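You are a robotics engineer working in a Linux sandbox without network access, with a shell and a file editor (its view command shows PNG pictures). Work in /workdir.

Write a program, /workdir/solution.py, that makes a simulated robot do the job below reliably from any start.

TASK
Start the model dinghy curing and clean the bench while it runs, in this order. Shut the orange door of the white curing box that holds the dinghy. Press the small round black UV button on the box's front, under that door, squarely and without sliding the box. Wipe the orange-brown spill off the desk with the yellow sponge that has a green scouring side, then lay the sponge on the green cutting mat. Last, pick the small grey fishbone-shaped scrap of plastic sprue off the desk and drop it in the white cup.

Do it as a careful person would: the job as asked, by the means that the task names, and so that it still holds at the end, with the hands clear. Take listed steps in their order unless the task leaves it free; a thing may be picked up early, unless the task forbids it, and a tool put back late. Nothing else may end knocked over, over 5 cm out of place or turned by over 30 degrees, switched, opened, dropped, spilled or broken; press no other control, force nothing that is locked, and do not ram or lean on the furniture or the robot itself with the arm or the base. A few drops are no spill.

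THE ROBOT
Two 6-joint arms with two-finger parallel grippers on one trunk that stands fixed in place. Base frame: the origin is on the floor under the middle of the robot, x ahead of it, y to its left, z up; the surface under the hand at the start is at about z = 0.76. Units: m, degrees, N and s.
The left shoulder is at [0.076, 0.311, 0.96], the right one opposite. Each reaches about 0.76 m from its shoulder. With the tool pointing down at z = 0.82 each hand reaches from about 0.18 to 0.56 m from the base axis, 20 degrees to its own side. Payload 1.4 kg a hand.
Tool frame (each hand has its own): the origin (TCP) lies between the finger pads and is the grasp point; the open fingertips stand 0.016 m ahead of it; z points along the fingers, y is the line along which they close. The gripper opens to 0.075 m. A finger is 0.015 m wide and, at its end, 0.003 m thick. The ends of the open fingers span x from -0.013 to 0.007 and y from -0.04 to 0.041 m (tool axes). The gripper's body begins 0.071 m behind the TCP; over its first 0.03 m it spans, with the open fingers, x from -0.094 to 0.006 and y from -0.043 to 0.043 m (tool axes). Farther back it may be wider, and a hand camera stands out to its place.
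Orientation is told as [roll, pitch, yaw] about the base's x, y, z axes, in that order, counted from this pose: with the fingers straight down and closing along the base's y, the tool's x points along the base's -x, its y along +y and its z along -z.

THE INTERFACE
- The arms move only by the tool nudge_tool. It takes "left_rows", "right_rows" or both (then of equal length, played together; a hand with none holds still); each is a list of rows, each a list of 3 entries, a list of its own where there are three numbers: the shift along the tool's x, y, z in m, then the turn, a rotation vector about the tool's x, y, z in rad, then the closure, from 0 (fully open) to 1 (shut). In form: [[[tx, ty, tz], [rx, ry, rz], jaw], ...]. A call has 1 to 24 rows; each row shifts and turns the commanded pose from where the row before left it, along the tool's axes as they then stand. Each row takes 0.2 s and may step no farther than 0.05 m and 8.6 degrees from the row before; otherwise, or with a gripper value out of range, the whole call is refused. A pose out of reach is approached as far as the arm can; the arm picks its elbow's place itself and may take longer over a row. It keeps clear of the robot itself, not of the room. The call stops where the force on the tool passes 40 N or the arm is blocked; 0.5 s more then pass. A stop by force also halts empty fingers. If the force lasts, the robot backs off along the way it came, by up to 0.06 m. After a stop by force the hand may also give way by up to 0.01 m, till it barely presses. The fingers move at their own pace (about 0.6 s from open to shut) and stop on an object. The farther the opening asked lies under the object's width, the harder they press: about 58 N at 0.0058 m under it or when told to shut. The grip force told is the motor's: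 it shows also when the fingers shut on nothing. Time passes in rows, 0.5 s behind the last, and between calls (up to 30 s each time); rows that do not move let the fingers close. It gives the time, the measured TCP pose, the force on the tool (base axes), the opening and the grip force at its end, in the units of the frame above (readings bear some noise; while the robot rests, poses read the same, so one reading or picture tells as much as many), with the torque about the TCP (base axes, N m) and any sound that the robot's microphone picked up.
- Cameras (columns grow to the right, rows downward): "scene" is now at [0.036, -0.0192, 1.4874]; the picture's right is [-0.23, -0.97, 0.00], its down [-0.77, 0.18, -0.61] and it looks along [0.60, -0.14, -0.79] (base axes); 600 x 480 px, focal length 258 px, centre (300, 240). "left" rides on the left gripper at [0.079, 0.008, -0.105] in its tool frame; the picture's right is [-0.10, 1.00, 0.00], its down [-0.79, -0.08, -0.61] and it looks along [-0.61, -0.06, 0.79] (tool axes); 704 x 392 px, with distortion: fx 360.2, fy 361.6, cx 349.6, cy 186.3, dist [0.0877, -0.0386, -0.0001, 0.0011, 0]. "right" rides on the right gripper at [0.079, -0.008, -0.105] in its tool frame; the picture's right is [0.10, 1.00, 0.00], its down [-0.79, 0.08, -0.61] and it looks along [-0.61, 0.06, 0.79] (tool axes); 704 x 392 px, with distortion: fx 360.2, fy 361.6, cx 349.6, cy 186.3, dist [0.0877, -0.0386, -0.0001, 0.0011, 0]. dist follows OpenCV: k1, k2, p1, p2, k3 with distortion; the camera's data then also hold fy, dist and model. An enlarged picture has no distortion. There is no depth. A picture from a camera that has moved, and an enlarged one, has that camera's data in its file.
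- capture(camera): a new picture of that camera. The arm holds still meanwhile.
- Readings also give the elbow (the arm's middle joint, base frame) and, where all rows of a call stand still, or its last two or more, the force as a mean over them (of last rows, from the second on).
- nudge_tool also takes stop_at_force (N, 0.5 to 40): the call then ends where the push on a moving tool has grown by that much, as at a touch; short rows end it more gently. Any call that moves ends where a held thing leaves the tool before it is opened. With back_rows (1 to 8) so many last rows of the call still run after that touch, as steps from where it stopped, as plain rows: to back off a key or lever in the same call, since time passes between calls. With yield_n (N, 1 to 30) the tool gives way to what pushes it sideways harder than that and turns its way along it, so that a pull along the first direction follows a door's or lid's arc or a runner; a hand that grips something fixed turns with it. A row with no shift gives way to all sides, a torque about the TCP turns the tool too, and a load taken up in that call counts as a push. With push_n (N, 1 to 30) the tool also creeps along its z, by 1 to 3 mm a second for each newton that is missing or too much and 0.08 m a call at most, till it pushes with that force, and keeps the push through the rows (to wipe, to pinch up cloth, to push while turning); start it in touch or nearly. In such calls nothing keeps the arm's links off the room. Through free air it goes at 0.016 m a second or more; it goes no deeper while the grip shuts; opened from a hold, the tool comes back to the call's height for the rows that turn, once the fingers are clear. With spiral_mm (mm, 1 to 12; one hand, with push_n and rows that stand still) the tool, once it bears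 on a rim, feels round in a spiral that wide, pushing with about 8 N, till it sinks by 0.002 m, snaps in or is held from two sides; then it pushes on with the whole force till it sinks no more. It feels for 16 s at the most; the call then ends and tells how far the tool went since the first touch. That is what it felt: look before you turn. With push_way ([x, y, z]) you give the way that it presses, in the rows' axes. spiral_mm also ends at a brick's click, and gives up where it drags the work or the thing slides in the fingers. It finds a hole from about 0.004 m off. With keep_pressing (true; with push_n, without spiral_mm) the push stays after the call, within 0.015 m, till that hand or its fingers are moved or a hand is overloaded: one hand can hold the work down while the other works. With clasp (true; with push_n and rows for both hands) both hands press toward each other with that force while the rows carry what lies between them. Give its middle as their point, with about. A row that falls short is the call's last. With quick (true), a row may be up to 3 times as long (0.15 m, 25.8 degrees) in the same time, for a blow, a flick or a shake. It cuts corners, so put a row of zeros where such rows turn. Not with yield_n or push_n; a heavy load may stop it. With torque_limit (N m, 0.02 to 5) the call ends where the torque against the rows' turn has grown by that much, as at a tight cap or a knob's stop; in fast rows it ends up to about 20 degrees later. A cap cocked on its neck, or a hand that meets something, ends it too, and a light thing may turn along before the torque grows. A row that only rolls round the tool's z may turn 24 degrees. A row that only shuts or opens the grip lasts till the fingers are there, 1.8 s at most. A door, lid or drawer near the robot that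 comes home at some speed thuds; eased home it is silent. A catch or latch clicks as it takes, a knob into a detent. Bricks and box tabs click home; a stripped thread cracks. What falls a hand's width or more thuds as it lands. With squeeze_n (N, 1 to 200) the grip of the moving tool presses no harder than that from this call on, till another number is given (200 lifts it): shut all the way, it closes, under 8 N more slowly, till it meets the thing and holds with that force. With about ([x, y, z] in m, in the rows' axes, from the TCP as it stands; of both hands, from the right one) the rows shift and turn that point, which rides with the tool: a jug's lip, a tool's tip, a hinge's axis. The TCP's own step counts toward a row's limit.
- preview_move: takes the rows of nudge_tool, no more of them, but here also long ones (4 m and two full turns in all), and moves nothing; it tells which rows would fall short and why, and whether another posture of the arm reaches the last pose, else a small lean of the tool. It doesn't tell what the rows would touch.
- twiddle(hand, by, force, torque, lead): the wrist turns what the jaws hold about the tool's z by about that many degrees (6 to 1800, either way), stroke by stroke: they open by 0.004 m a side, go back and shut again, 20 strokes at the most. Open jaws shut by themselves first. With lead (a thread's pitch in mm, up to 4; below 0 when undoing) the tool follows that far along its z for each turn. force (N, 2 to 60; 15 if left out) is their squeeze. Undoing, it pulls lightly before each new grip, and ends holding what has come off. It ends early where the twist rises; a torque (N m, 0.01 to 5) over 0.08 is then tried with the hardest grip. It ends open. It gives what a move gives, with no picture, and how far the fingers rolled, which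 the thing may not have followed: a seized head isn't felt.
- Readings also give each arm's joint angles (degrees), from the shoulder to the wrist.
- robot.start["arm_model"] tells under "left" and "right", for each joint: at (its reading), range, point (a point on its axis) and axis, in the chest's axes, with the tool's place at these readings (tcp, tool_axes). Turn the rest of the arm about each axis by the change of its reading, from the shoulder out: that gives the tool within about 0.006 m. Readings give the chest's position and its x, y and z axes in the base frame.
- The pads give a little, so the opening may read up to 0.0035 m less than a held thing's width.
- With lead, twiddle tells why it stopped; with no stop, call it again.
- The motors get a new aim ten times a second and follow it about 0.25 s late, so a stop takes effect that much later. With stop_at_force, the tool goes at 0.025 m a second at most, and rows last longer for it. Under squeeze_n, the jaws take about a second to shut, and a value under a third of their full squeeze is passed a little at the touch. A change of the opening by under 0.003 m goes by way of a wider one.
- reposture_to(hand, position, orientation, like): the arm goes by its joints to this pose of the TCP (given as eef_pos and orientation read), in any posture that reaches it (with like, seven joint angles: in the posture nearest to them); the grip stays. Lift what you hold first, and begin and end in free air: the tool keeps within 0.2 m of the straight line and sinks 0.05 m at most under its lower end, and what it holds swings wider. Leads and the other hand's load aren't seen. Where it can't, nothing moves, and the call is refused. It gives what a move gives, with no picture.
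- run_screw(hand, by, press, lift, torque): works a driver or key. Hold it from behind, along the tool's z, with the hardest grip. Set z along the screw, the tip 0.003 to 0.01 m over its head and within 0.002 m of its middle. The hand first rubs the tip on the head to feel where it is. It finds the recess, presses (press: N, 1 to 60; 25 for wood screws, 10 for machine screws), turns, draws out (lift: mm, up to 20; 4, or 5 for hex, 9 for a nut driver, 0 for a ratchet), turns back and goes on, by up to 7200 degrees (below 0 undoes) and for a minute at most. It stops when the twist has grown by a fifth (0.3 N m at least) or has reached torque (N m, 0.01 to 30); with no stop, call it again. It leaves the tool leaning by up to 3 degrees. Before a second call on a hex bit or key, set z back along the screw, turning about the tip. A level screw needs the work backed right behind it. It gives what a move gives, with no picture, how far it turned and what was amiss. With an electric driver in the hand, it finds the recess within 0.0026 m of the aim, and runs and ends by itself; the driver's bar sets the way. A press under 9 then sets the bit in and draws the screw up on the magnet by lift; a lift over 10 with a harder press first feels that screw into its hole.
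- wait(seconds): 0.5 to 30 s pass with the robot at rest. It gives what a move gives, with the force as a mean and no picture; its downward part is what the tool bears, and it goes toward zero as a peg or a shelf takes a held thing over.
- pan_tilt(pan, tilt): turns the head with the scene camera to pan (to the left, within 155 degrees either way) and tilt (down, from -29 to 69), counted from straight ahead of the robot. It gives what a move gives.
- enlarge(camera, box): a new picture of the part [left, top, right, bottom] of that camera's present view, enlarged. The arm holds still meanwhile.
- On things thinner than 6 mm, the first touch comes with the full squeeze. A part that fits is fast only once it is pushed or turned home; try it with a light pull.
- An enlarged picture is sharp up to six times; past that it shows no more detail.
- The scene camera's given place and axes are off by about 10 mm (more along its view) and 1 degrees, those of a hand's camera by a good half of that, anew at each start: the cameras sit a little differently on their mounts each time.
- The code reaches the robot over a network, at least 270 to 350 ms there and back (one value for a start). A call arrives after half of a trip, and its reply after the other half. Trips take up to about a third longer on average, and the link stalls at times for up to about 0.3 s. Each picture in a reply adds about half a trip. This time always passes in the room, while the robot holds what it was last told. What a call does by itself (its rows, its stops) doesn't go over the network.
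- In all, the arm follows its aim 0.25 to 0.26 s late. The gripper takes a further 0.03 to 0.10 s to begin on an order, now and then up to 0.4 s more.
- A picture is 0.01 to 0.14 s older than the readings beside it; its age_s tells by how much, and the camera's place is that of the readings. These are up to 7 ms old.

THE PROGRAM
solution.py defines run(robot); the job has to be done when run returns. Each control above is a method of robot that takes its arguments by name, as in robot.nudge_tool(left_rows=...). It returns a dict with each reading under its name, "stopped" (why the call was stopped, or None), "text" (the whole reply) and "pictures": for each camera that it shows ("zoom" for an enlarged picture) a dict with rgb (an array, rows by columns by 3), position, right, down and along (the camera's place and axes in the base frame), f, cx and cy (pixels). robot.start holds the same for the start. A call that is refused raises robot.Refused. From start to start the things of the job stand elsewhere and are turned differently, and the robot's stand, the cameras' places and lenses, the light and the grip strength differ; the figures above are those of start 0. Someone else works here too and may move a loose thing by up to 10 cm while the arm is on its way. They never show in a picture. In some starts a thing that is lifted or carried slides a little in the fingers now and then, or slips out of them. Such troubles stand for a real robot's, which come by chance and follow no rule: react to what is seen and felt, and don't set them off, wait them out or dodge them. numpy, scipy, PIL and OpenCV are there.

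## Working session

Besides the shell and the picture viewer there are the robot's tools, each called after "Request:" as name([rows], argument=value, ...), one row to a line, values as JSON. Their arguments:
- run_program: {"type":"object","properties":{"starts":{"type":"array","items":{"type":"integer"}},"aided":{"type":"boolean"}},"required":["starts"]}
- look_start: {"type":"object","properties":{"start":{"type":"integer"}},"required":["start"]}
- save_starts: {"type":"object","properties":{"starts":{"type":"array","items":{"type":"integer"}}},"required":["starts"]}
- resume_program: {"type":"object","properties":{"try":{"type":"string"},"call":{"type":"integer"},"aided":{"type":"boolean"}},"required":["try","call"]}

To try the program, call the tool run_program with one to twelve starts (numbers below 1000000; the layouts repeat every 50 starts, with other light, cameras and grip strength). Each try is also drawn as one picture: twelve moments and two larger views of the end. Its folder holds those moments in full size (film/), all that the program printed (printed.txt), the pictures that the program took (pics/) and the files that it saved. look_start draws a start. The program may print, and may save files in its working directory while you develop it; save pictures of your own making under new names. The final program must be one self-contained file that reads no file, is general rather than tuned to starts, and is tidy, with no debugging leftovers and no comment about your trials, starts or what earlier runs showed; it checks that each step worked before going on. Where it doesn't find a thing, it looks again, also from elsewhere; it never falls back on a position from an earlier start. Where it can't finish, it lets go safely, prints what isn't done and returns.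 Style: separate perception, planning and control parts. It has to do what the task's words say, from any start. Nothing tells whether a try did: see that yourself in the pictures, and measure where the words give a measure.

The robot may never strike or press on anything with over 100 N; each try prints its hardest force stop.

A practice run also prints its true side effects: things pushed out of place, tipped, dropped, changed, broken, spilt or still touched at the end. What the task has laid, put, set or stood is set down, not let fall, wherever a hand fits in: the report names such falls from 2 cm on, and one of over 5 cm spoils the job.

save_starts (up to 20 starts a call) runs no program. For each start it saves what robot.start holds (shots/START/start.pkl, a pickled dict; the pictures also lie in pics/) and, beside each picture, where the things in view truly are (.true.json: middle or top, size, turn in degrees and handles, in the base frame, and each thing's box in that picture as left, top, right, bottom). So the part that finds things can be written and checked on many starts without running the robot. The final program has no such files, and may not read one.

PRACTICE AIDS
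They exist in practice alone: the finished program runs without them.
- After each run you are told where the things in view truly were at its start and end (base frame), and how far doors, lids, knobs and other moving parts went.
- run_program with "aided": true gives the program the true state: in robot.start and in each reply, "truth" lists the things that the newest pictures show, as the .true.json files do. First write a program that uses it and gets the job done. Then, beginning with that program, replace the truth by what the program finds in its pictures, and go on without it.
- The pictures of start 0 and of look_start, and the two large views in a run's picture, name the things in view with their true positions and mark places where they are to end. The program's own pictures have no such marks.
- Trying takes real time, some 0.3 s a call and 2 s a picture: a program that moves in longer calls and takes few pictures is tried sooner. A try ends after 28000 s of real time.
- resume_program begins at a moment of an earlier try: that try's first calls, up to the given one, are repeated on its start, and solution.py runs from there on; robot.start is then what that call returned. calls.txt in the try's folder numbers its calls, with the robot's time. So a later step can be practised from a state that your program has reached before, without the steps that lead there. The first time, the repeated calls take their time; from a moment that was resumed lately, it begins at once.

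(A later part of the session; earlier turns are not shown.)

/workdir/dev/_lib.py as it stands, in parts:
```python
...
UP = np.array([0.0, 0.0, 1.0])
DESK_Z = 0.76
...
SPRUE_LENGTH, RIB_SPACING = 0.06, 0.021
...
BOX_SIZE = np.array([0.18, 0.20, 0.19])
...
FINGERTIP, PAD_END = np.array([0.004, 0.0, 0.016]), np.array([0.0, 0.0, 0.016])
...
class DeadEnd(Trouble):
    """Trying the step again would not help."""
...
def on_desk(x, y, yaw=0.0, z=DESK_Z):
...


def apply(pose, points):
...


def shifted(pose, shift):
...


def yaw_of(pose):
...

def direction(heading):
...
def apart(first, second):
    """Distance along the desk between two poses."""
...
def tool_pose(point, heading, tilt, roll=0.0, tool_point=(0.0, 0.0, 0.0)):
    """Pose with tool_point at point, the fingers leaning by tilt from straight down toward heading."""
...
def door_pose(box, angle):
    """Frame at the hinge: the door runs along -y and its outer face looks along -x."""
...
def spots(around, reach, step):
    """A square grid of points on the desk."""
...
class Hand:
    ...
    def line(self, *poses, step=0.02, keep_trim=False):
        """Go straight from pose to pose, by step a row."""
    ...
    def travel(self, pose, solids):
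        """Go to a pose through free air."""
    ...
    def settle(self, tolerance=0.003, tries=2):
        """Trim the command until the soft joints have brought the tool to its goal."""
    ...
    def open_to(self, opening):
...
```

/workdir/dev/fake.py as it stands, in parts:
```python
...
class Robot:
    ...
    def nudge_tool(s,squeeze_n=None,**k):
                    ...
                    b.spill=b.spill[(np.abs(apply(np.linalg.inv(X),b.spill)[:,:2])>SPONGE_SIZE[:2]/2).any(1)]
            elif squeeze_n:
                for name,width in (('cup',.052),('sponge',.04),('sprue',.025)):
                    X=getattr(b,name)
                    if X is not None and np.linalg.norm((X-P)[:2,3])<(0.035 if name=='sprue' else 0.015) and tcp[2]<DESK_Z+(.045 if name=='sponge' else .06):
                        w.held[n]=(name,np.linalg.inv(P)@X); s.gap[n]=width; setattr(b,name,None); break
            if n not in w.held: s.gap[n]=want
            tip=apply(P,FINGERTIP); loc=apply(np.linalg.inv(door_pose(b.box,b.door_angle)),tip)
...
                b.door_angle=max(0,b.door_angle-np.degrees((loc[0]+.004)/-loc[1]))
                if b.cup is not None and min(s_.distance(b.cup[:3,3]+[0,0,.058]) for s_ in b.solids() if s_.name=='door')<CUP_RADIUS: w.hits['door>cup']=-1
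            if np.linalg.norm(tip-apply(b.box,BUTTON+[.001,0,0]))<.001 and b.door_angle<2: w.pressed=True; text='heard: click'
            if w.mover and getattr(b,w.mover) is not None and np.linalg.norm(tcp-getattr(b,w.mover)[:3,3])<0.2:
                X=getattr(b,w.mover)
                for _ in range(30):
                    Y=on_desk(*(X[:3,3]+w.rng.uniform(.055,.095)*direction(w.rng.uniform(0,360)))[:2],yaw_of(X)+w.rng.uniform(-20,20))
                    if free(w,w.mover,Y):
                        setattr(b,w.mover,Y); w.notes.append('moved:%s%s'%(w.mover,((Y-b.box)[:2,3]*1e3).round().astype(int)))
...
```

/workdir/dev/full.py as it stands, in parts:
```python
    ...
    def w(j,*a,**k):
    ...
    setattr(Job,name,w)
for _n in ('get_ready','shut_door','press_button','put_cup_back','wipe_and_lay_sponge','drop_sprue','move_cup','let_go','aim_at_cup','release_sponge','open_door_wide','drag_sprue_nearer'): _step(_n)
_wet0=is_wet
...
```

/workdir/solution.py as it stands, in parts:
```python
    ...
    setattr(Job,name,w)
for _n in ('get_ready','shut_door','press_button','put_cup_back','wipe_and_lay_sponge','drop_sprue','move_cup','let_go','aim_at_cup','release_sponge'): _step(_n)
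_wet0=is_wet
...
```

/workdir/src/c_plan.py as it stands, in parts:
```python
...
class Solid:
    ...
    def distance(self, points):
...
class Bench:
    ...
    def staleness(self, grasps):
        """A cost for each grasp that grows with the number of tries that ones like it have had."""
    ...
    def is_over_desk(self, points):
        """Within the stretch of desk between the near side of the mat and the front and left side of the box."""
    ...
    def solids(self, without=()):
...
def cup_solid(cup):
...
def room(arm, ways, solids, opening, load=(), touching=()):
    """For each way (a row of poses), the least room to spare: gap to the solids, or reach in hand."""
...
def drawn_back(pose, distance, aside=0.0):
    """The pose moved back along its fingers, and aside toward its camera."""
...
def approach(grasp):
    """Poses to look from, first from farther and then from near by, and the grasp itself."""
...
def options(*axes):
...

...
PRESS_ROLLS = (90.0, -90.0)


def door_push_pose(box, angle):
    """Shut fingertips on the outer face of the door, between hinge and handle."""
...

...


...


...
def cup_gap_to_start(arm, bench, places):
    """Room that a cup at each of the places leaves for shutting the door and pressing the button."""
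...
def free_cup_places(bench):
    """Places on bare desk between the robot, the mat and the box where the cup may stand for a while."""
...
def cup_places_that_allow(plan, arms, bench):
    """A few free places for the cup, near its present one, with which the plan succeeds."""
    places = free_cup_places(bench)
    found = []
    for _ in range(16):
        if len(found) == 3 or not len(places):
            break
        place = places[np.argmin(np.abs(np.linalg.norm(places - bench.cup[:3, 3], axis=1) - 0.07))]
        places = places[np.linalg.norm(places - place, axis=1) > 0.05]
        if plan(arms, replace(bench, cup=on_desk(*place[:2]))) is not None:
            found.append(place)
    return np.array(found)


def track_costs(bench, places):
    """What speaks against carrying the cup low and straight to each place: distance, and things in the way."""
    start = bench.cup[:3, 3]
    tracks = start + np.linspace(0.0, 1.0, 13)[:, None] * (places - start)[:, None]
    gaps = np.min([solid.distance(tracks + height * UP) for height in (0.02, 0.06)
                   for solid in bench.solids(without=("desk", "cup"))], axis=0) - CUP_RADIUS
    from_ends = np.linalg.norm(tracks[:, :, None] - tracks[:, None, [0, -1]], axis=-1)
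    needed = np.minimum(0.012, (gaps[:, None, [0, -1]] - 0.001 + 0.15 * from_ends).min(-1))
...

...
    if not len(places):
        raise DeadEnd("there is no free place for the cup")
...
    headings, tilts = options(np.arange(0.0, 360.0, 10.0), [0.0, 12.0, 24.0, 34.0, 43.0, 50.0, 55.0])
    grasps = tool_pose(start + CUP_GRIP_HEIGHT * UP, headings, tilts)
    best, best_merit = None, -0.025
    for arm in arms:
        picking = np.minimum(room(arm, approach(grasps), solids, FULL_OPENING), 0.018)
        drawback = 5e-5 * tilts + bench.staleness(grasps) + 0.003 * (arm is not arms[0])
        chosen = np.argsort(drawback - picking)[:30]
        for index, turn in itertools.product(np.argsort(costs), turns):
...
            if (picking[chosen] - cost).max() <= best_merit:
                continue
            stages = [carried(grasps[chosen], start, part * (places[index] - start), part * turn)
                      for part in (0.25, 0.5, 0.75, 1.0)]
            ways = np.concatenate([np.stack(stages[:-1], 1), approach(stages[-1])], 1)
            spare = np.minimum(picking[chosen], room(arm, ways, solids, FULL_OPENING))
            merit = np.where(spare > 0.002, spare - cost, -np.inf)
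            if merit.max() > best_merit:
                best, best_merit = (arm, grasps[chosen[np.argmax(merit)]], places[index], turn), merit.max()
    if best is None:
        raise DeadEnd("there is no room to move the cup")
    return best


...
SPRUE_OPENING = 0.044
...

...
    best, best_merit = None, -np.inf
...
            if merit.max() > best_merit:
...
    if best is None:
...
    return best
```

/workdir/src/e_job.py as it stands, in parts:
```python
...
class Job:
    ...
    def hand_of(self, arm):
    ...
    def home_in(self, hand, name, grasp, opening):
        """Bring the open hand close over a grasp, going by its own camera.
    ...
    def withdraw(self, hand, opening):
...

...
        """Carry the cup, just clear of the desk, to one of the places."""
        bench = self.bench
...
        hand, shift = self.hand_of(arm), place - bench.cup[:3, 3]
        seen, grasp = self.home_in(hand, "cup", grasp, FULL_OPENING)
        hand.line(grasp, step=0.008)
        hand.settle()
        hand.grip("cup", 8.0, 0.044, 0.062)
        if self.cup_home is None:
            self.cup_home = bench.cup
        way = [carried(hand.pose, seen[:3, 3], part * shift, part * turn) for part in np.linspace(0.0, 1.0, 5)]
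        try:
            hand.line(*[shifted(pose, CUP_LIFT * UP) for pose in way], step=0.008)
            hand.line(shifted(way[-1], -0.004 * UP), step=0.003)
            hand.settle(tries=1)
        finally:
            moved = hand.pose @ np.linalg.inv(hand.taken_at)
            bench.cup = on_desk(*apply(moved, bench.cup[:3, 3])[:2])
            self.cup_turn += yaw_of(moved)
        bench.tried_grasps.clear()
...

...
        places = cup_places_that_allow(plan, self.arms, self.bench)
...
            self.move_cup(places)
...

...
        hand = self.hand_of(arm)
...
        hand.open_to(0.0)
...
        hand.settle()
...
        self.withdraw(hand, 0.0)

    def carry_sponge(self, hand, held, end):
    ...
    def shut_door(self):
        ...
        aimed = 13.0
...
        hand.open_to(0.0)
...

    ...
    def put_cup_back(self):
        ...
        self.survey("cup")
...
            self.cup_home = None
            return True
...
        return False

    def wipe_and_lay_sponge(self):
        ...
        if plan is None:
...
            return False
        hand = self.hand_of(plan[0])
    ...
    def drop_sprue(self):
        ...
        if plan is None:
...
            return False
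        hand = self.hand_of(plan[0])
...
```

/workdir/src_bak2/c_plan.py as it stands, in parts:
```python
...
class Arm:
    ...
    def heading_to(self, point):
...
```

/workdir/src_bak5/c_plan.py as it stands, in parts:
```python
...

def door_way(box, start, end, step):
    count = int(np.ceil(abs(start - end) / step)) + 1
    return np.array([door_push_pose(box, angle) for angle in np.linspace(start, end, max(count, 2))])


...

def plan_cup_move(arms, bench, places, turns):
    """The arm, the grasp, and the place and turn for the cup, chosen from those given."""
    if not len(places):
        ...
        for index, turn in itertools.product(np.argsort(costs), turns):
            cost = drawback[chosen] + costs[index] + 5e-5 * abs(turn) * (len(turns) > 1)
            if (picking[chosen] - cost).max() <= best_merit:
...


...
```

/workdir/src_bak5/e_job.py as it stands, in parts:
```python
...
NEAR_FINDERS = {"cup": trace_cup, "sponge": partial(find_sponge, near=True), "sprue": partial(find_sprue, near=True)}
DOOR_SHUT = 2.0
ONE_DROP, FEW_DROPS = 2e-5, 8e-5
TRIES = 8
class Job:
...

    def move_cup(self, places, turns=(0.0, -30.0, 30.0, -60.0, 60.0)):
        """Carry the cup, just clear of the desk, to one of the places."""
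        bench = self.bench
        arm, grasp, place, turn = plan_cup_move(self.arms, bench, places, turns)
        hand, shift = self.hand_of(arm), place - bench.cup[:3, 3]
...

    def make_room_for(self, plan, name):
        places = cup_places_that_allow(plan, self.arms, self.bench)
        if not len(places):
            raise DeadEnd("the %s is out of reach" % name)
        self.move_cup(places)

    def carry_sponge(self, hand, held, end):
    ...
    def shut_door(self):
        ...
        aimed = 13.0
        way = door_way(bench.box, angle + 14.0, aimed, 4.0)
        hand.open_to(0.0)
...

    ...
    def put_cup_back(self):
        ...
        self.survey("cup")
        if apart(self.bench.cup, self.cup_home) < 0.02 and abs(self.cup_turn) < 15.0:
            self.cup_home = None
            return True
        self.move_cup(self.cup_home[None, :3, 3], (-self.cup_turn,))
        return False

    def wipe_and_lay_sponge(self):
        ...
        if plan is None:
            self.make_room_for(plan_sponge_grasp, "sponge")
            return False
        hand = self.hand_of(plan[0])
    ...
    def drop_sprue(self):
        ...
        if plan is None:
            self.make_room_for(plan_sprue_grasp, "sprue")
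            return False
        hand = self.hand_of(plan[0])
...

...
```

```bash
cd /workdir; rm -rf src_bak5; cp -r src src_bak5; python3 - <<'P'
def sub(path,a,b,n=1):
    s=open(path).read(); assert s.count(a)>=1,(path,a); open(path,'w').write(s.replace(a,b) if n==0 else s.replace(a,b,n))
# door wider
sub('src/c_plan.py','''PRESS_ROLLS = (90.0, -90.0)
''','''DOOR_SHUT, DOOR_WIDE = 2.0, 92.0
PRESS_ROLLS = (90.0, -90.0)
''')
sub('src/e_job.py','''DOOR_SHUT = 2.0
''','')
sub('src/c_plan.py','''def door_way(box, start, end, step):
    count = int(np.ceil(abs(start - end) / step)) + 1
    return np.array([door_push_pose(box, angle) for angle in np.linspace(start, end, max(count, 2))])
''','''def door_pull_pose(box, angle):
    """Shut fingertips hooked over the door's top edge, on its inner face."""
    point = apply(door_pose(box, angle), [0.014, -0.165, BOX_SIZE[2] - 0.026])
    return tool_pose(point, yaw_of(box) - 20.0, 20.0, tool_point=FINGERTIP)


def door_way(pose_at, box, start, end):
    count = int(np.ceil(abs(start - end) / 4.0)) + 1
    return np.array([pose_at(box, angle) for angle in np.linspace(start, end, max(count, 2))])
''')
sub('src/e_job.py','door_way(bench.box, angle + 14.0, aimed, 4.0)','door_way(door_push_pose, bench.box, angle + 14.0, aimed)')
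sub('src/e_job.py','''        places = free_cup_places(bench)
        self.move_cup(places[cup_gap_to_start(arm, bench, places) > 0.025])
        return False
''','''        places = free_cup_places(bench)
        try:
            self.move_cup(places[cup_gap_to_start(arm, bench, places) > 0.025])
        except DeadEnd:
            if not DOOR_SHUT < bench.door_angle < DOOR_WIDE - 15.0:
                raise
            self.open_door_wide()
        return False

    def open_door_wide(self):
        """Makes way for a hand to a cup that stands behind the door."""
        bench, hand = self.bench, self.left
        way = door_way(door_pull_pose, bench.box, bench.door_angle - 10.0, DOOR_WIDE)
        hand.open_to(0.0)
        hand.travel(drawn_back(way[0], 0.055), bench.solids())
        hand.line(*way, step=0.006)
        bench.door_angle = DOOR_WIDE
        hand.line(way[-3], drawn_back(way[-3], 0.06), step=0.008)
''')
# relaxed put-back
sub('src/c_plan.py','''def plan_cup_move(arms, bench, places, turns):
    """The arm, the grasp, and the place and turn for the cup, chosen from those given."""''','''def plan_cup_move(arms, bench, places, turns, place_costs):
    """The arm, the grasp, and the place and turn for the cup, chosen from those given; the first turn is preferred."""''')
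sub('src/c_plan.py','''    start, solids, costs = bench.cup[:3, 3], bench.solids(without=("cup",)), track_costs(bench, places)
''','''    start, solids, costs = bench.cup[:3, 3], bench.solids(without=("cup",)), track_costs(bench, places) + place_costs
''')
sub('src/c_plan.py','5e-5 * abs(turn) * (len(turns) > 1)','5e-5 * abs(turn - turns[0])')
sub('src/e_job.py','''    def move_cup(self, places, turns=(0.0, -30.0, 30.0, -60.0, 60.0)):''','''    def move_cup(self, places, turns=(0.0, -30.0, 30.0, -60.0, 60.0), place_costs=0.0):''')
sub('src/e_job.py','plan_cup_move(self.arms, bench, places, turns)','plan_cup_move(self.arms, bench, places, turns, place_costs)')
sub('src/e_job.py','''        if apart(self.bench.cup, self.cup_home) < 0.02 and abs(self.cup_turn) < 15.0:
            self.cup_home = None
            return True
        self.move_cup(self.cup_home[None, :3, 3], (-self.cup_turn,))
''','''        if apart(self.bench.cup, self.cup_home) < 0.03 and abs(self.cup_turn) < 15.0:
            self.cup_home = None
            return True
        places = spots(self.cup_home[:3, 3], 0.02, 0.01).reshape(-1, 3)
        misses = np.linalg.norm(places - self.cup_home[:3, 3], axis=1)
        self.move_cup(places[misses < 0.025], [-self.cup_turn], 0.5 * misses[misses < 0.025])
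''')
# sprue drag
s=open('src/c_plan.py').read().rstrip('\n')
open('src/c_plan.py','w').write(s+'''


def plan_sprue_drag(arms, bench):
    """An arm, a pose with its fingertips on the sprue, and a shift toward the robot that keeps clear of the cup."""
    place = bench.sprue[:3, 3]
    headings, tilts = options(np.arange(0.0, 360.0, 15.0), [10.0, 20.0, 30.0, 38.0])
    touches = tool_pose(place, headings, tilts, tool_point=FINGERTIP)
    best, best_merit = None, -np.inf
    for arm, veer in itertools.product(arms, (0.0, -35.0, 35.0)):
        shift = -0.08 * direction(arm.heading_to(place) + veer)
        track = place + np.outer([0.5, 1.0], shift)
        if bench.is_over_desk(track).all() and cup_solid(bench.cup).distance(track).min() > SPRUE_LENGTH / 2:
            ways = np.concatenate([approach(shifted(touches, part * shift)) for part in (0.0, 0.5, 1.0)], 1)
            spare = np.minimum(room(arm, ways, bench.solids(), SPRUE_OPENING, touching=("desk",)), 0.014)
            merit = np.where(spare > 0.002, spare - 5e-5 * (tilts + abs(veer)) - bench.staleness(touches), -np.inf)
            if merit.max() > best_merit:
                best, best_merit = (arm, touches[np.argmax(merit)], shift), merit.max()
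    if best is None:
        raise DeadEnd("the sprue is out of reach")
    return best
''')
sub('src/e_job.py','''    def make_room_for(self, plan, name):
        places = cup_places_that_allow(plan, self.arms, self.bench)
        if not len(places):
            raise DeadEnd("the %s is out of reach" % name)
        self.move_cup(places)
''','''    def make_room_for(self, plan):
        """Move the cup to where it lets the plan succeed. Tells whether there is such a place."""
        places = cup_places_that_allow(plan, self.arms, self.bench)
        if len(places):
            self.move_cup(places)
        return len(places) > 0

    def drag_sprue_nearer(self):
        arm, touch, shift = plan_sprue_drag(self.arms, self.bench)
        hand = self.hand_of(arm)
        _, touch = self.home_in(hand, "sprue", touch, SPRUE_OPENING)
        hand.open_to(0.0)
        hand.line(shifted(touch, 0.01 * UP), step=0.008)
        hand.settle()
        hand.line(shifted(touch, -0.005 * UP), shifted(touch, shift - 0.005 * UP), step=0.004, keep_trim=True)
        self.withdraw(hand, 0.0)
''')
sub('src/e_job.py','''            self.make_room_for(plan_sponge_grasp, "sponge")
''','''            if not self.make_room_for(plan_sponge_grasp):
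                raise DeadEnd("the sponge is out of reach")
''')
sub('src/e_job.py','''            self.make_room_for(plan_sprue_grasp, "sprue")
''','''            if not self.make_room_for(plan_sprue_grasp):
                self.drag_sprue_nearer()
''')
# stand-in: door pulling, sprue dragging
sub('dev/fake.py','''            if -0.004<loc[0]<0.02 and -0.2<loc[1]<0 and .05<loc[2]<.19 and want<.01:
''','''            if want<.01 and b.sprue is not None and tip[2]<DESK_Z+.001 and np.linalg.norm((tip-b.sprue[:3,3])[:2])<.01: b.sprue=on_desk(*tip[:2],yaw_of(b.sprue)); w.notes+=['drag']*('drag' not in w.notes)
            if 0<loc[0]<.014 and -0.2<loc[1]<0 and .155<loc[2]<.19 and want<.01:
                b.door_angle+=np.degrees((.014-loc[0])/-loc[1]); w.notes+=['wide']*('wide' not in w.notes)
            elif -0.004<loc[0]<0.02 and -0.2<loc[1]<0 and .05<loc[2]<.155 and want<.01:
''')
sub('dev/full.py',"'release_sponge')","'release_sponge','open_door_wide','drag_sprue_nearer')")
P
export OMP_NUM_THREADS=1 OPENBLAS_NUM_THREADS=1; for s in '[1010,1018,1028,1058,1059]' '[1080,1084,48,101,61]'; do python3 dev/fake.py $s 1 0 | cut -c1-280; done
```

```text
1010 ok box [0.65 0.12] cup [-183.  -76.] ['moved:sprue[-81 -11]', 'drag'] {} {}
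1018 ok box [0.65 0.22] cup [ -81. -113.] ['moved:sprue[-73 108]', 'drag'] {} {}
1028 ok box [0.65 0.22] cup [ -31. -200.] ['moved:sprue[-86  98]', 'drag'] {} {}
1058 ok box [0.65 0.22] cup [-52. -84.] ['moved:cup[-64  -8]', 'wide'] {} {'the cup is not where it was': 1}
1059 FAIL box [0.65 0.17] cup [-50. -78.] ['moved:cup[-41   2]'] {} {'the cup is not where it was': 1, 'a pose is out of reach': 7, 'the UV light is not to be started with the door open': 1, 'there is no room to move the cup': 1, 'Not done: shut the door; press the UV button; dro
4 of 5 time [259. 279.] cpu [3. 4.]
1080 ok box [0.7  0.12] cup [ -21. -241.] ['moved:cup[ -90 -213]', 'drag'] {} {}
1084 ok box [0.65 0.17] cup [-78. -97.] ['moved:cup[-46 -43]'] {} {'the cup is not where it was': 1}
48 FAIL box [0.7  0.22] cup [-83. -96.] ['moved:cup[-62 -13]'] {} {'the cup is not where it was': 1, 'a pose is out of reach': 7, 'the UV light is not to be started with the door open': 1, 'Not done: shut the door; press the UV button': 1}
101 FAIL box [0.7  0.17] cup [ -86. -122.] ['moved:cup[-71 -29]'] {} {'the cup is not where it was': 1, 'a pose is out of reach': 7, 'the UV light is not to be started with the door open': 1, 'the sprue is out of reach': 1, 'Not done: shut the door; press the UV button; drop the 
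61 ok box [0.7  0.17] cup [ -86. -122.] ['moved:sprue[-77 -33]', 'drag'] {} {}
3 of 5 time [208. 271.] cpu [4. 5.]
```

```bash
cd /workdir; ls; wc -l src/*; cat dev/build.sh; diff -r src src_bak5 | head -400
```

```text
dev
pics
runs
shots
solution.py
src
src_bak1
src_bak2
src_bak3
src_bak4
src_bak5
start0
  177 src/a_head.py
  458 src/b_percep.py
  520 src/c_plan.py
  184 src/d_ctrl.py
  491 src/e_job.py
 1830 total
#!/bin/sh
cd /workdir
python3 - "$@" <<'P'
import sys
parts=[open(f'src/{p}.py').read().strip('\n') for p in ('a_head','b_percep','c_plan','d_ctrl','e_job')]
s='\n\n\n'.join(parts)+'\n'
for a in sys.argv[1:]: s+=open(f'dev/{a}.py').read()
open('solution.py','w').write(s); compile(s,'s','exec')
P
diff -r src/c_plan.py src_bak5/c_plan.py
207d206
< DOOR_SHUT, DOOR_WIDE = 2.0, 92.0
217,225c216,218
< def door_pull_pose(box, angle):
<     """Shut fingertips hooked over the door's top edge, on its inner face."""
<     point = apply(door_pose(box, angle), [0.014, -0.165, BOX_SIZE[2] - 0.026])
<     return tool_pose(point, yaw_of(box) - 20.0, 20.0, tool_point=FINGERTIP)
< 
< 
< def door_way(pose_at, box, start, end):
<     count = int(np.ceil(abs(start - end) / 4.0)) + 1
<     return np.array([pose_at(box, angle) for angle in np.linspace(start, end, max(count, 2))])
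---
> def door_way(box, start, end, step):
>     count = int(np.ceil(abs(start - end) / step)) + 1
>     return np.array([door_push_pose(box, angle) for angle in np.linspace(start, end, max(count, 2))])
322,323c315,316
< def plan_cup_move(arms, bench, places, turns, place_costs):
<     """The arm, the grasp, and the place and turn for the cup, chosen from those given; the first turn is preferred."""
---
> def plan_cup_move(arms, bench, places, turns):
>     """The arm, the grasp, and the place and turn for the cup, chosen from those given."""
326c319
<     start, solids, costs = bench.cup[:3, 3], bench.solids(without=("cup",)), track_costs(bench, places) + place_costs
---
>     start, solids, costs = bench.cup[:3, 3], bench.solids(without=("cup",)), track_costs(bench, places)
335c328
<             cost = drawback[chosen] + costs[index] + 5e-5 * abs(turn - turns[0])
---
>             cost = drawback[chosen] + costs[index] + 5e-5 * abs(turn) * (len(turns) > 1)
500,519d492
<     return best
< 
< 
< def plan_sprue_drag(arms, bench):
<     """An arm, a pose with its fingertips on the sprue, and a shift toward the robot that keeps clear of the cup."""
<     place = bench.sprue[:3, 3]
<     headings, tilts = options(np.arange(0.0, 360.0, 15.0), [10.0, 20.0, 30.0, 38.0])
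<     touches = tool_pose(place, headings, tilts, tool_point=FINGERTIP)
<     best, best_merit = None, -np.inf
<     for arm, veer in itertools.product(arms, (0.0, -35.0, 35.0)):
<         shift = -0.08 * direction(arm.heading_to(place) + veer)
<         track = place + np.outer([0.5, 1.0], shift)
<         if bench.is_over_desk(track).all() and cup_solid(bench.cup).distance(track).min() > SPRUE_LENGTH / 2:
<             ways = np.concatenate([approach(shifted(touches, part * shift)) for part in (0.0, 0.5, 1.0)], 1)
<             spare = np.minimum(room(arm, ways, bench.solids(), SPRUE_OPENING, touching=("desk",)), 0.014)
<             merit = np.where(spare > 0.002, spare - 5e-5 * (tilts + abs(veer)) - bench.staleness(touches), -np.inf)
<             if merit.max() > best_merit:
<                 best, best_merit = (arm, touches[np.argmax(merit)], shift), merit.max()
<     if best is None:
<         raise DeadEnd("the sprue is out of reach")
diff -r src/e_job.py src_bak5/e_job.py
7a8
> DOOR_SHUT = 2.0
211c212
<     def move_cup(self, places, turns=(0.0, -30.0, 30.0, -60.0, 60.0), place_costs=0.0):
---
>     def move_cup(self, places, turns=(0.0, -30.0, 30.0, -60.0, 60.0)):
214c215
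<         arm, grasp, place, turn = plan_cup_move(self.arms, bench, places, turns, place_costs)
---
>         arm, grasp, place, turn = plan_cup_move(self.arms, bench, places, turns)
234,235c235
<     def make_room_for(self, plan):
<         """Move the cup to where it lets the plan succeed. Tells whether there is such a place."""
---
>     def make_room_for(self, plan, name):
237,249c237,239
<         if len(places):
<             self.move_cup(places)
<         return len(places) > 0
< 
<     def drag_sprue_nearer(self):
<         arm, touch, shift = plan_sprue_drag(self.arms, self.bench)
<         hand = self.hand_of(arm)
<         _, touch = self.home_in(hand, "sprue", touch, SPRUE_OPENING)
<         hand.open_to(0.0)
<         hand.line(shifted(touch, 0.01 * UP), step=0.008)
<         hand.settle()
<         hand.line(shifted(touch, -0.005 * UP), shifted(touch, shift - 0.005 * UP), step=0.004, keep_trim=True)
<         self.withdraw(hand, 0.0)
---
>         if not len(places):
>             raise DeadEnd("the %s is out of reach" % name)
>         self.move_cup(places)
278,283c268
<         try:
<             self.move_cup(places[cup_gap_to_start(arm, bench, places) > 0.025])
<         except DeadEnd:
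<             if not DOOR_SHUT < bench.door_angle < DOOR_WIDE - 15.0:
<                 raise
<             self.open_door_wide()
---
>         self.move_cup(places[cup_gap_to_start(arm, bench, places) > 0.025])
286,295d270
<     def open_door_wide(self):
<         """Makes way for a hand to a cup that stands behind the door."""
<         bench, hand = self.bench, self.left
<         way = door_way(door_pull_pose, bench.box, bench.door_angle - 10.0, DOOR_WIDE)
<         hand.open_to(0.0)
<         hand.travel(drawn_back(way[0], 0.055), bench.solids())
<         hand.line(*way, step=0.006)
<         bench.door_angle = DOOR_WIDE
<         hand.line(way[-3], drawn_back(way[-3], 0.06), step=0.008)
< 
308c283
<         way = door_way(door_push_pose, bench.box, angle + 14.0, aimed)
---
>         way = door_way(bench.box, angle + 14.0, aimed, 4.0)
362c337
<         if apart(self.bench.cup, self.cup_home) < 0.03 and abs(self.cup_turn) < 15.0:
---
>         if apart(self.bench.cup, self.cup_home) < 0.02 and abs(self.cup_turn) < 15.0:
365,367c340
<         places = spots(self.cup_home[:3, 3], 0.02, 0.01).reshape(-1, 3)
<         misses = np.linalg.norm(places - self.cup_home[:3, 3], axis=1)
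<         self.move_cup(places[misses < 0.025], [-self.cup_turn], 0.5 * misses[misses < 0.025])
---
>         self.move_cup(self.cup_home[None, :3, 3], (-self.cup_turn,))
380,381c353
<             if not self.make_room_for(plan_sponge_grasp):
<                 raise DeadEnd("the sponge is out of reach")
---
>             self.make_room_for(plan_sponge_grasp, "sponge")
416,417c388
<             if not self.make_room_for(plan_sprue_grasp):
<                 self.drag_sprue_nearer()
---
>             self.make_room_for(plan_sprue_grasp, "sprue")
```

```bash
cd /workdir; cat src/a_head.py
```

```text
"""Start the curing box and clean the bench.

The head camera maps the desk, each arm is calibrated on the cutting mat, and
every grasp or press is aimed once more through the camera of its own hand.

Parts: geometry, perception, planning, control, and the job that uses them.
Units are metres, degrees and newtons. Poses are 4 x 4 matrices in the base frame.
"""
import copy
import itertools
from dataclasses import dataclass, field, replace
from functools import partial

import cv2
import numpy as np
from scipy.optimize import least_squares
from scipy.spatial.transform import Rotation

# =============================================================================
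# Geometry
# =============================================================================

UP = np.array([0.0, 0.0, 1.0])
DESK_Z = 0.76
# The front left top corner of the plate that the robot's arms stand on.
STAND_CORNER = (0.155, 0.42, 0.895)

# Sizes of the things. Each has its own frame on the desk, with z up.
MAT_SIZE = np.array([0.22, 0.30, 0.003])
SPONGE_SIZE, SCOURER_THICKNESS = np.array([0.092, 0.062, 0.032]), 0.006
SPRUE_LENGTH, RIB_SPACING = 0.06, 0.021
CUP_RADIUS, CUP_FOOT_RADIUS, CUP_HEIGHT = 0.028, 0.0225, 0.06
# The box's frame is under the middle of its front, with x pointing into it.
BOX_SIZE = np.array([0.18, 0.20, 0.19])
BUTTON, BUTTON_RADIUS, RING_RADIUS = np.array([-0.004, -0.065, 0.027]), 0.0088, 0.00725
DISPLAY, DISPLAY_HALF = np.array([0.0, 0.01, 0.031]), np.array([0.0295, 0.0105])
HINGE = np.array([-0.003, 0.101, 0.0])
DOOR_WIDTH, DOOR_BOTTOM = 0.20, 0.052
SPILL_GRID = 0.003

# Between the ends of the fingers, in the tool frame: their foremost point, and the middle of their width.
FINGERTIP, PAD_END = np.array([0.004, 0.0, 0.016]), np.array([0.0, 0.0, 0.016])
FULL_OPENING, HAND_CAMERA = 0.075, (0.079, 0.0, -0.105)
TOOL_DOWN = np.diag([-1.0, 1.0, -1.0])


class Trouble(Exception):
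    """A try at a step of the job went wrong."""


class DeadEnd(Trouble):
    """Trying the step again would not help."""


def rotation(axes, angles):
    return Rotation.from_euler(axes, angles, degrees=True).as_matrix()


def rigid(turn, place):
    """Poses from rotation matrices and positions (both may be stacked)."""
    turn, place = np.asarray(turn), np.asarray(place)
    pose = np.zeros(np.broadcast_shapes(turn.shape[:-2], place.shape[:-1]) + (4, 4))
    pose[..., :3, :3], pose[..., :3, 3], pose[..., 3, 3] = turn, place, 1.0
    return pose


def on_desk(x, y, yaw=0.0, z=DESK_Z):
    return rigid(rotation("z", yaw), [x, y, z])


def apply(pose, points):
    return np.asarray(points) @ pose[:3, :3].T + pose[:3, 3]


def shifted(pose, shift):
    return rigid(pose[..., :3, :3], pose[..., :3, 3] + shift)


def yaw_of(pose):
    return np.degrees(np.arctan2(pose[1, 0], pose[0, 0]))


def direction(heading):
    return np.array([np.cos(np.radians(heading)), np.sin(np.radians(heading)), 0.0])


def apart(first, second):
    """Distance along the desk between two poses."""
    return np.linalg.norm(first[:2, 3] - second[:2, 3])


def tool_pose(point, heading, tilt, roll=0.0, tool_point=(0.0, 0.0, 0.0)):
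    """Pose with tool_point at point, the fingers leaning by tilt from straight down toward heading."""
    angles = np.stack(np.broadcast_arrays(heading, np.negative(tilt), roll), -1)
    turn = rotation("ZYZ", angles.reshape(-1, 3)).reshape(angles.shape + (3,)) @ TOOL_DOWN
    return rigid(turn, point - turn @ np.asarray(tool_point))


def between(start, end, step=0.02, turn_step=4.0):
    """Poses along the straight way from start (left out) to end."""
    turn = Rotation.from_matrix(start[:3, :3].T @ end[:3, :3]).as_rotvec(degrees=True)
    shift = end[:3, 3] - start[:3, 3]
    count = int(np.ceil(max(np.linalg.norm(shift) / step, np.linalg.norm(turn) / turn_step, 1.0)))
    part = np.arange(1, count + 1)[:, None] / count
    return rigid(start[:3, :3] @ Rotation.from_rotvec(part * turn, degrees=True).as_matrix(),
                 start[:3, 3] + part * shift)


def door_pose(box, angle):
    """Frame at the hinge: the door runs along -y and its outer face looks along -x."""
    return box @ rigid(rotation("z", -angle), HINGE)


class Arm:
    """Kinematics of one arm. Joints: swing, shoulder, elbow, wrist pitch, wrist yaw, roll."""

    LOW = np.array([-140.0, -88.0, 2.0, -88.0, -88.0, -118.0])
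    HIGH = np.array([140.0, 118.0, 175.0, 88.0, 88.0, 118.0])
    SHOULDER_OUT, UPPER, WRIST = 0.02, 0.264, 0.074
    FORE, FORE_BEND = np.hypot(0.245, 0.06), np.arctan2(0.06, 0.245)
    WRIST_TO_TOOL = np.array([0.044, 0.0, 0.1663])

    def __init__(self, side, offsets=np.zeros(6), shift=np.zeros(3)):
        """offsets and shift are what the true joints and base differ by from those read."""
        self.side, self.offsets, self.shift = side, offsets, shift
        self.base = np.array([0.06, 0.3 * side, 0.96]) + shift

    def links(self, joints):
        """Tool poses, and the places of elbow, wrist pitch motor and wrist yaw motor."""
        swing, shoulder, elbow, pitch, yaw, roll = np.radians(np.atleast_2d(joints) + self.offsets).T
        out = np.stack([np.cos(swing), np.sin(swing), 0 * swing], -1)

        def along(angle):
            return out * np.sin(angle)[:, None] + UP * np.cos(angle)[:, None]

        lean = shoulder + elbow + pitch - np.pi
        at_elbow = self.base + self.SHOULDER_OUT * out + self.UPPER * along(shoulder)
        at_pitch = at_elbow + self.FORE * along(shoulder + elbow - self.FORE_BEND)
        at_wrist = at_pitch - self.WRIST * along(lean)
        turn = (Rotation.from_euler("z", swing[:, None])
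                * Rotation.from_euler("YXZ", np.c_[lean, yaw, roll])).as_matrix() @ TOOL_DOWN
        tool = rigid(turn, at_wrist + turn @ self.WRIST_TO_TOOL)
        return tool, at_elbow, at_pitch, at_wrist + 0.055 * along(lean + np.pi / 2)

    def pose(self, joints):
        poses = self.links(joints)[0]
        return poses[0] if np.ndim(joints) == 1 else poses

    def joints(self, poses):
        """Joint angles for tool poses; not-a-number where a pose is too far away."""
        stack = np.reshape(poses, (-1, 4, 4))
        wrist = stack[:, :3, 3] - stack[:, :3, :3] @ self.WRIST_TO_TOOL - self.base
        swing = np.arctan2(wrist[:, 1], wrist[:, 0])
        local = Rotation.from_euler("z", -swing[:, None]).as_matrix() @ stack[:, :3, :3] @ TOOL_DOWN
        lean = np.arctan2(local[:, 0, 2], local[:, 2, 2])
        yaw = -np.arcsin(np.clip(local[:, 1, 2], -1, 1))
        roll = np.arctan2(local[:, 1, 0], local[:, 1, 1])
        out = np.hypot(wrist[:, 0], wrist[:, 1]) - self.SHOULDER_OUT + self.WRIST * np.sin(lean)
        up = wrist[:, 2] + self.WRIST * np.cos(lean)
        span = np.hypot(out, up)
        with np.errstate(invalid="ignore"):
            shoulder = np.arctan2(out, up) - np.arccos(
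                (self.UPPER ** 2 + span ** 2 - self.FORE ** 2) / (2 * self.UPPER * span))
        elbow = np.arctan2(out - self.UPPER * np.sin(shoulder), up - self.UPPER * np.cos(shoulder))
        elbow = (elbow + self.FORE_BEND - shoulder) % (2 * np.pi)
        joints = np.degrees(np.c_[swing, shoulder, elbow, lean - shoulder - elbow + np.pi, yaw, roll])
        joints -= self.offsets
        return joints[0] if np.ndim(poses) == 2 else joints

    def slack(self, joints):
        """Degrees left to the nearest joint limit or to a stretched elbow."""
        joints = np.atleast_2d(joints)
        room = np.minimum(joints - self.LOW, self.HIGH - joints).min(-1)
        return np.nan_to_num(np.minimum(room, (joints[:, 2] - 30.0) / 2), nan=-90.0)

    def heading_to(self, point):
        return np.degrees(np.arctan2(point[1] - self.base[1], point[0] - self.base[0]))
```

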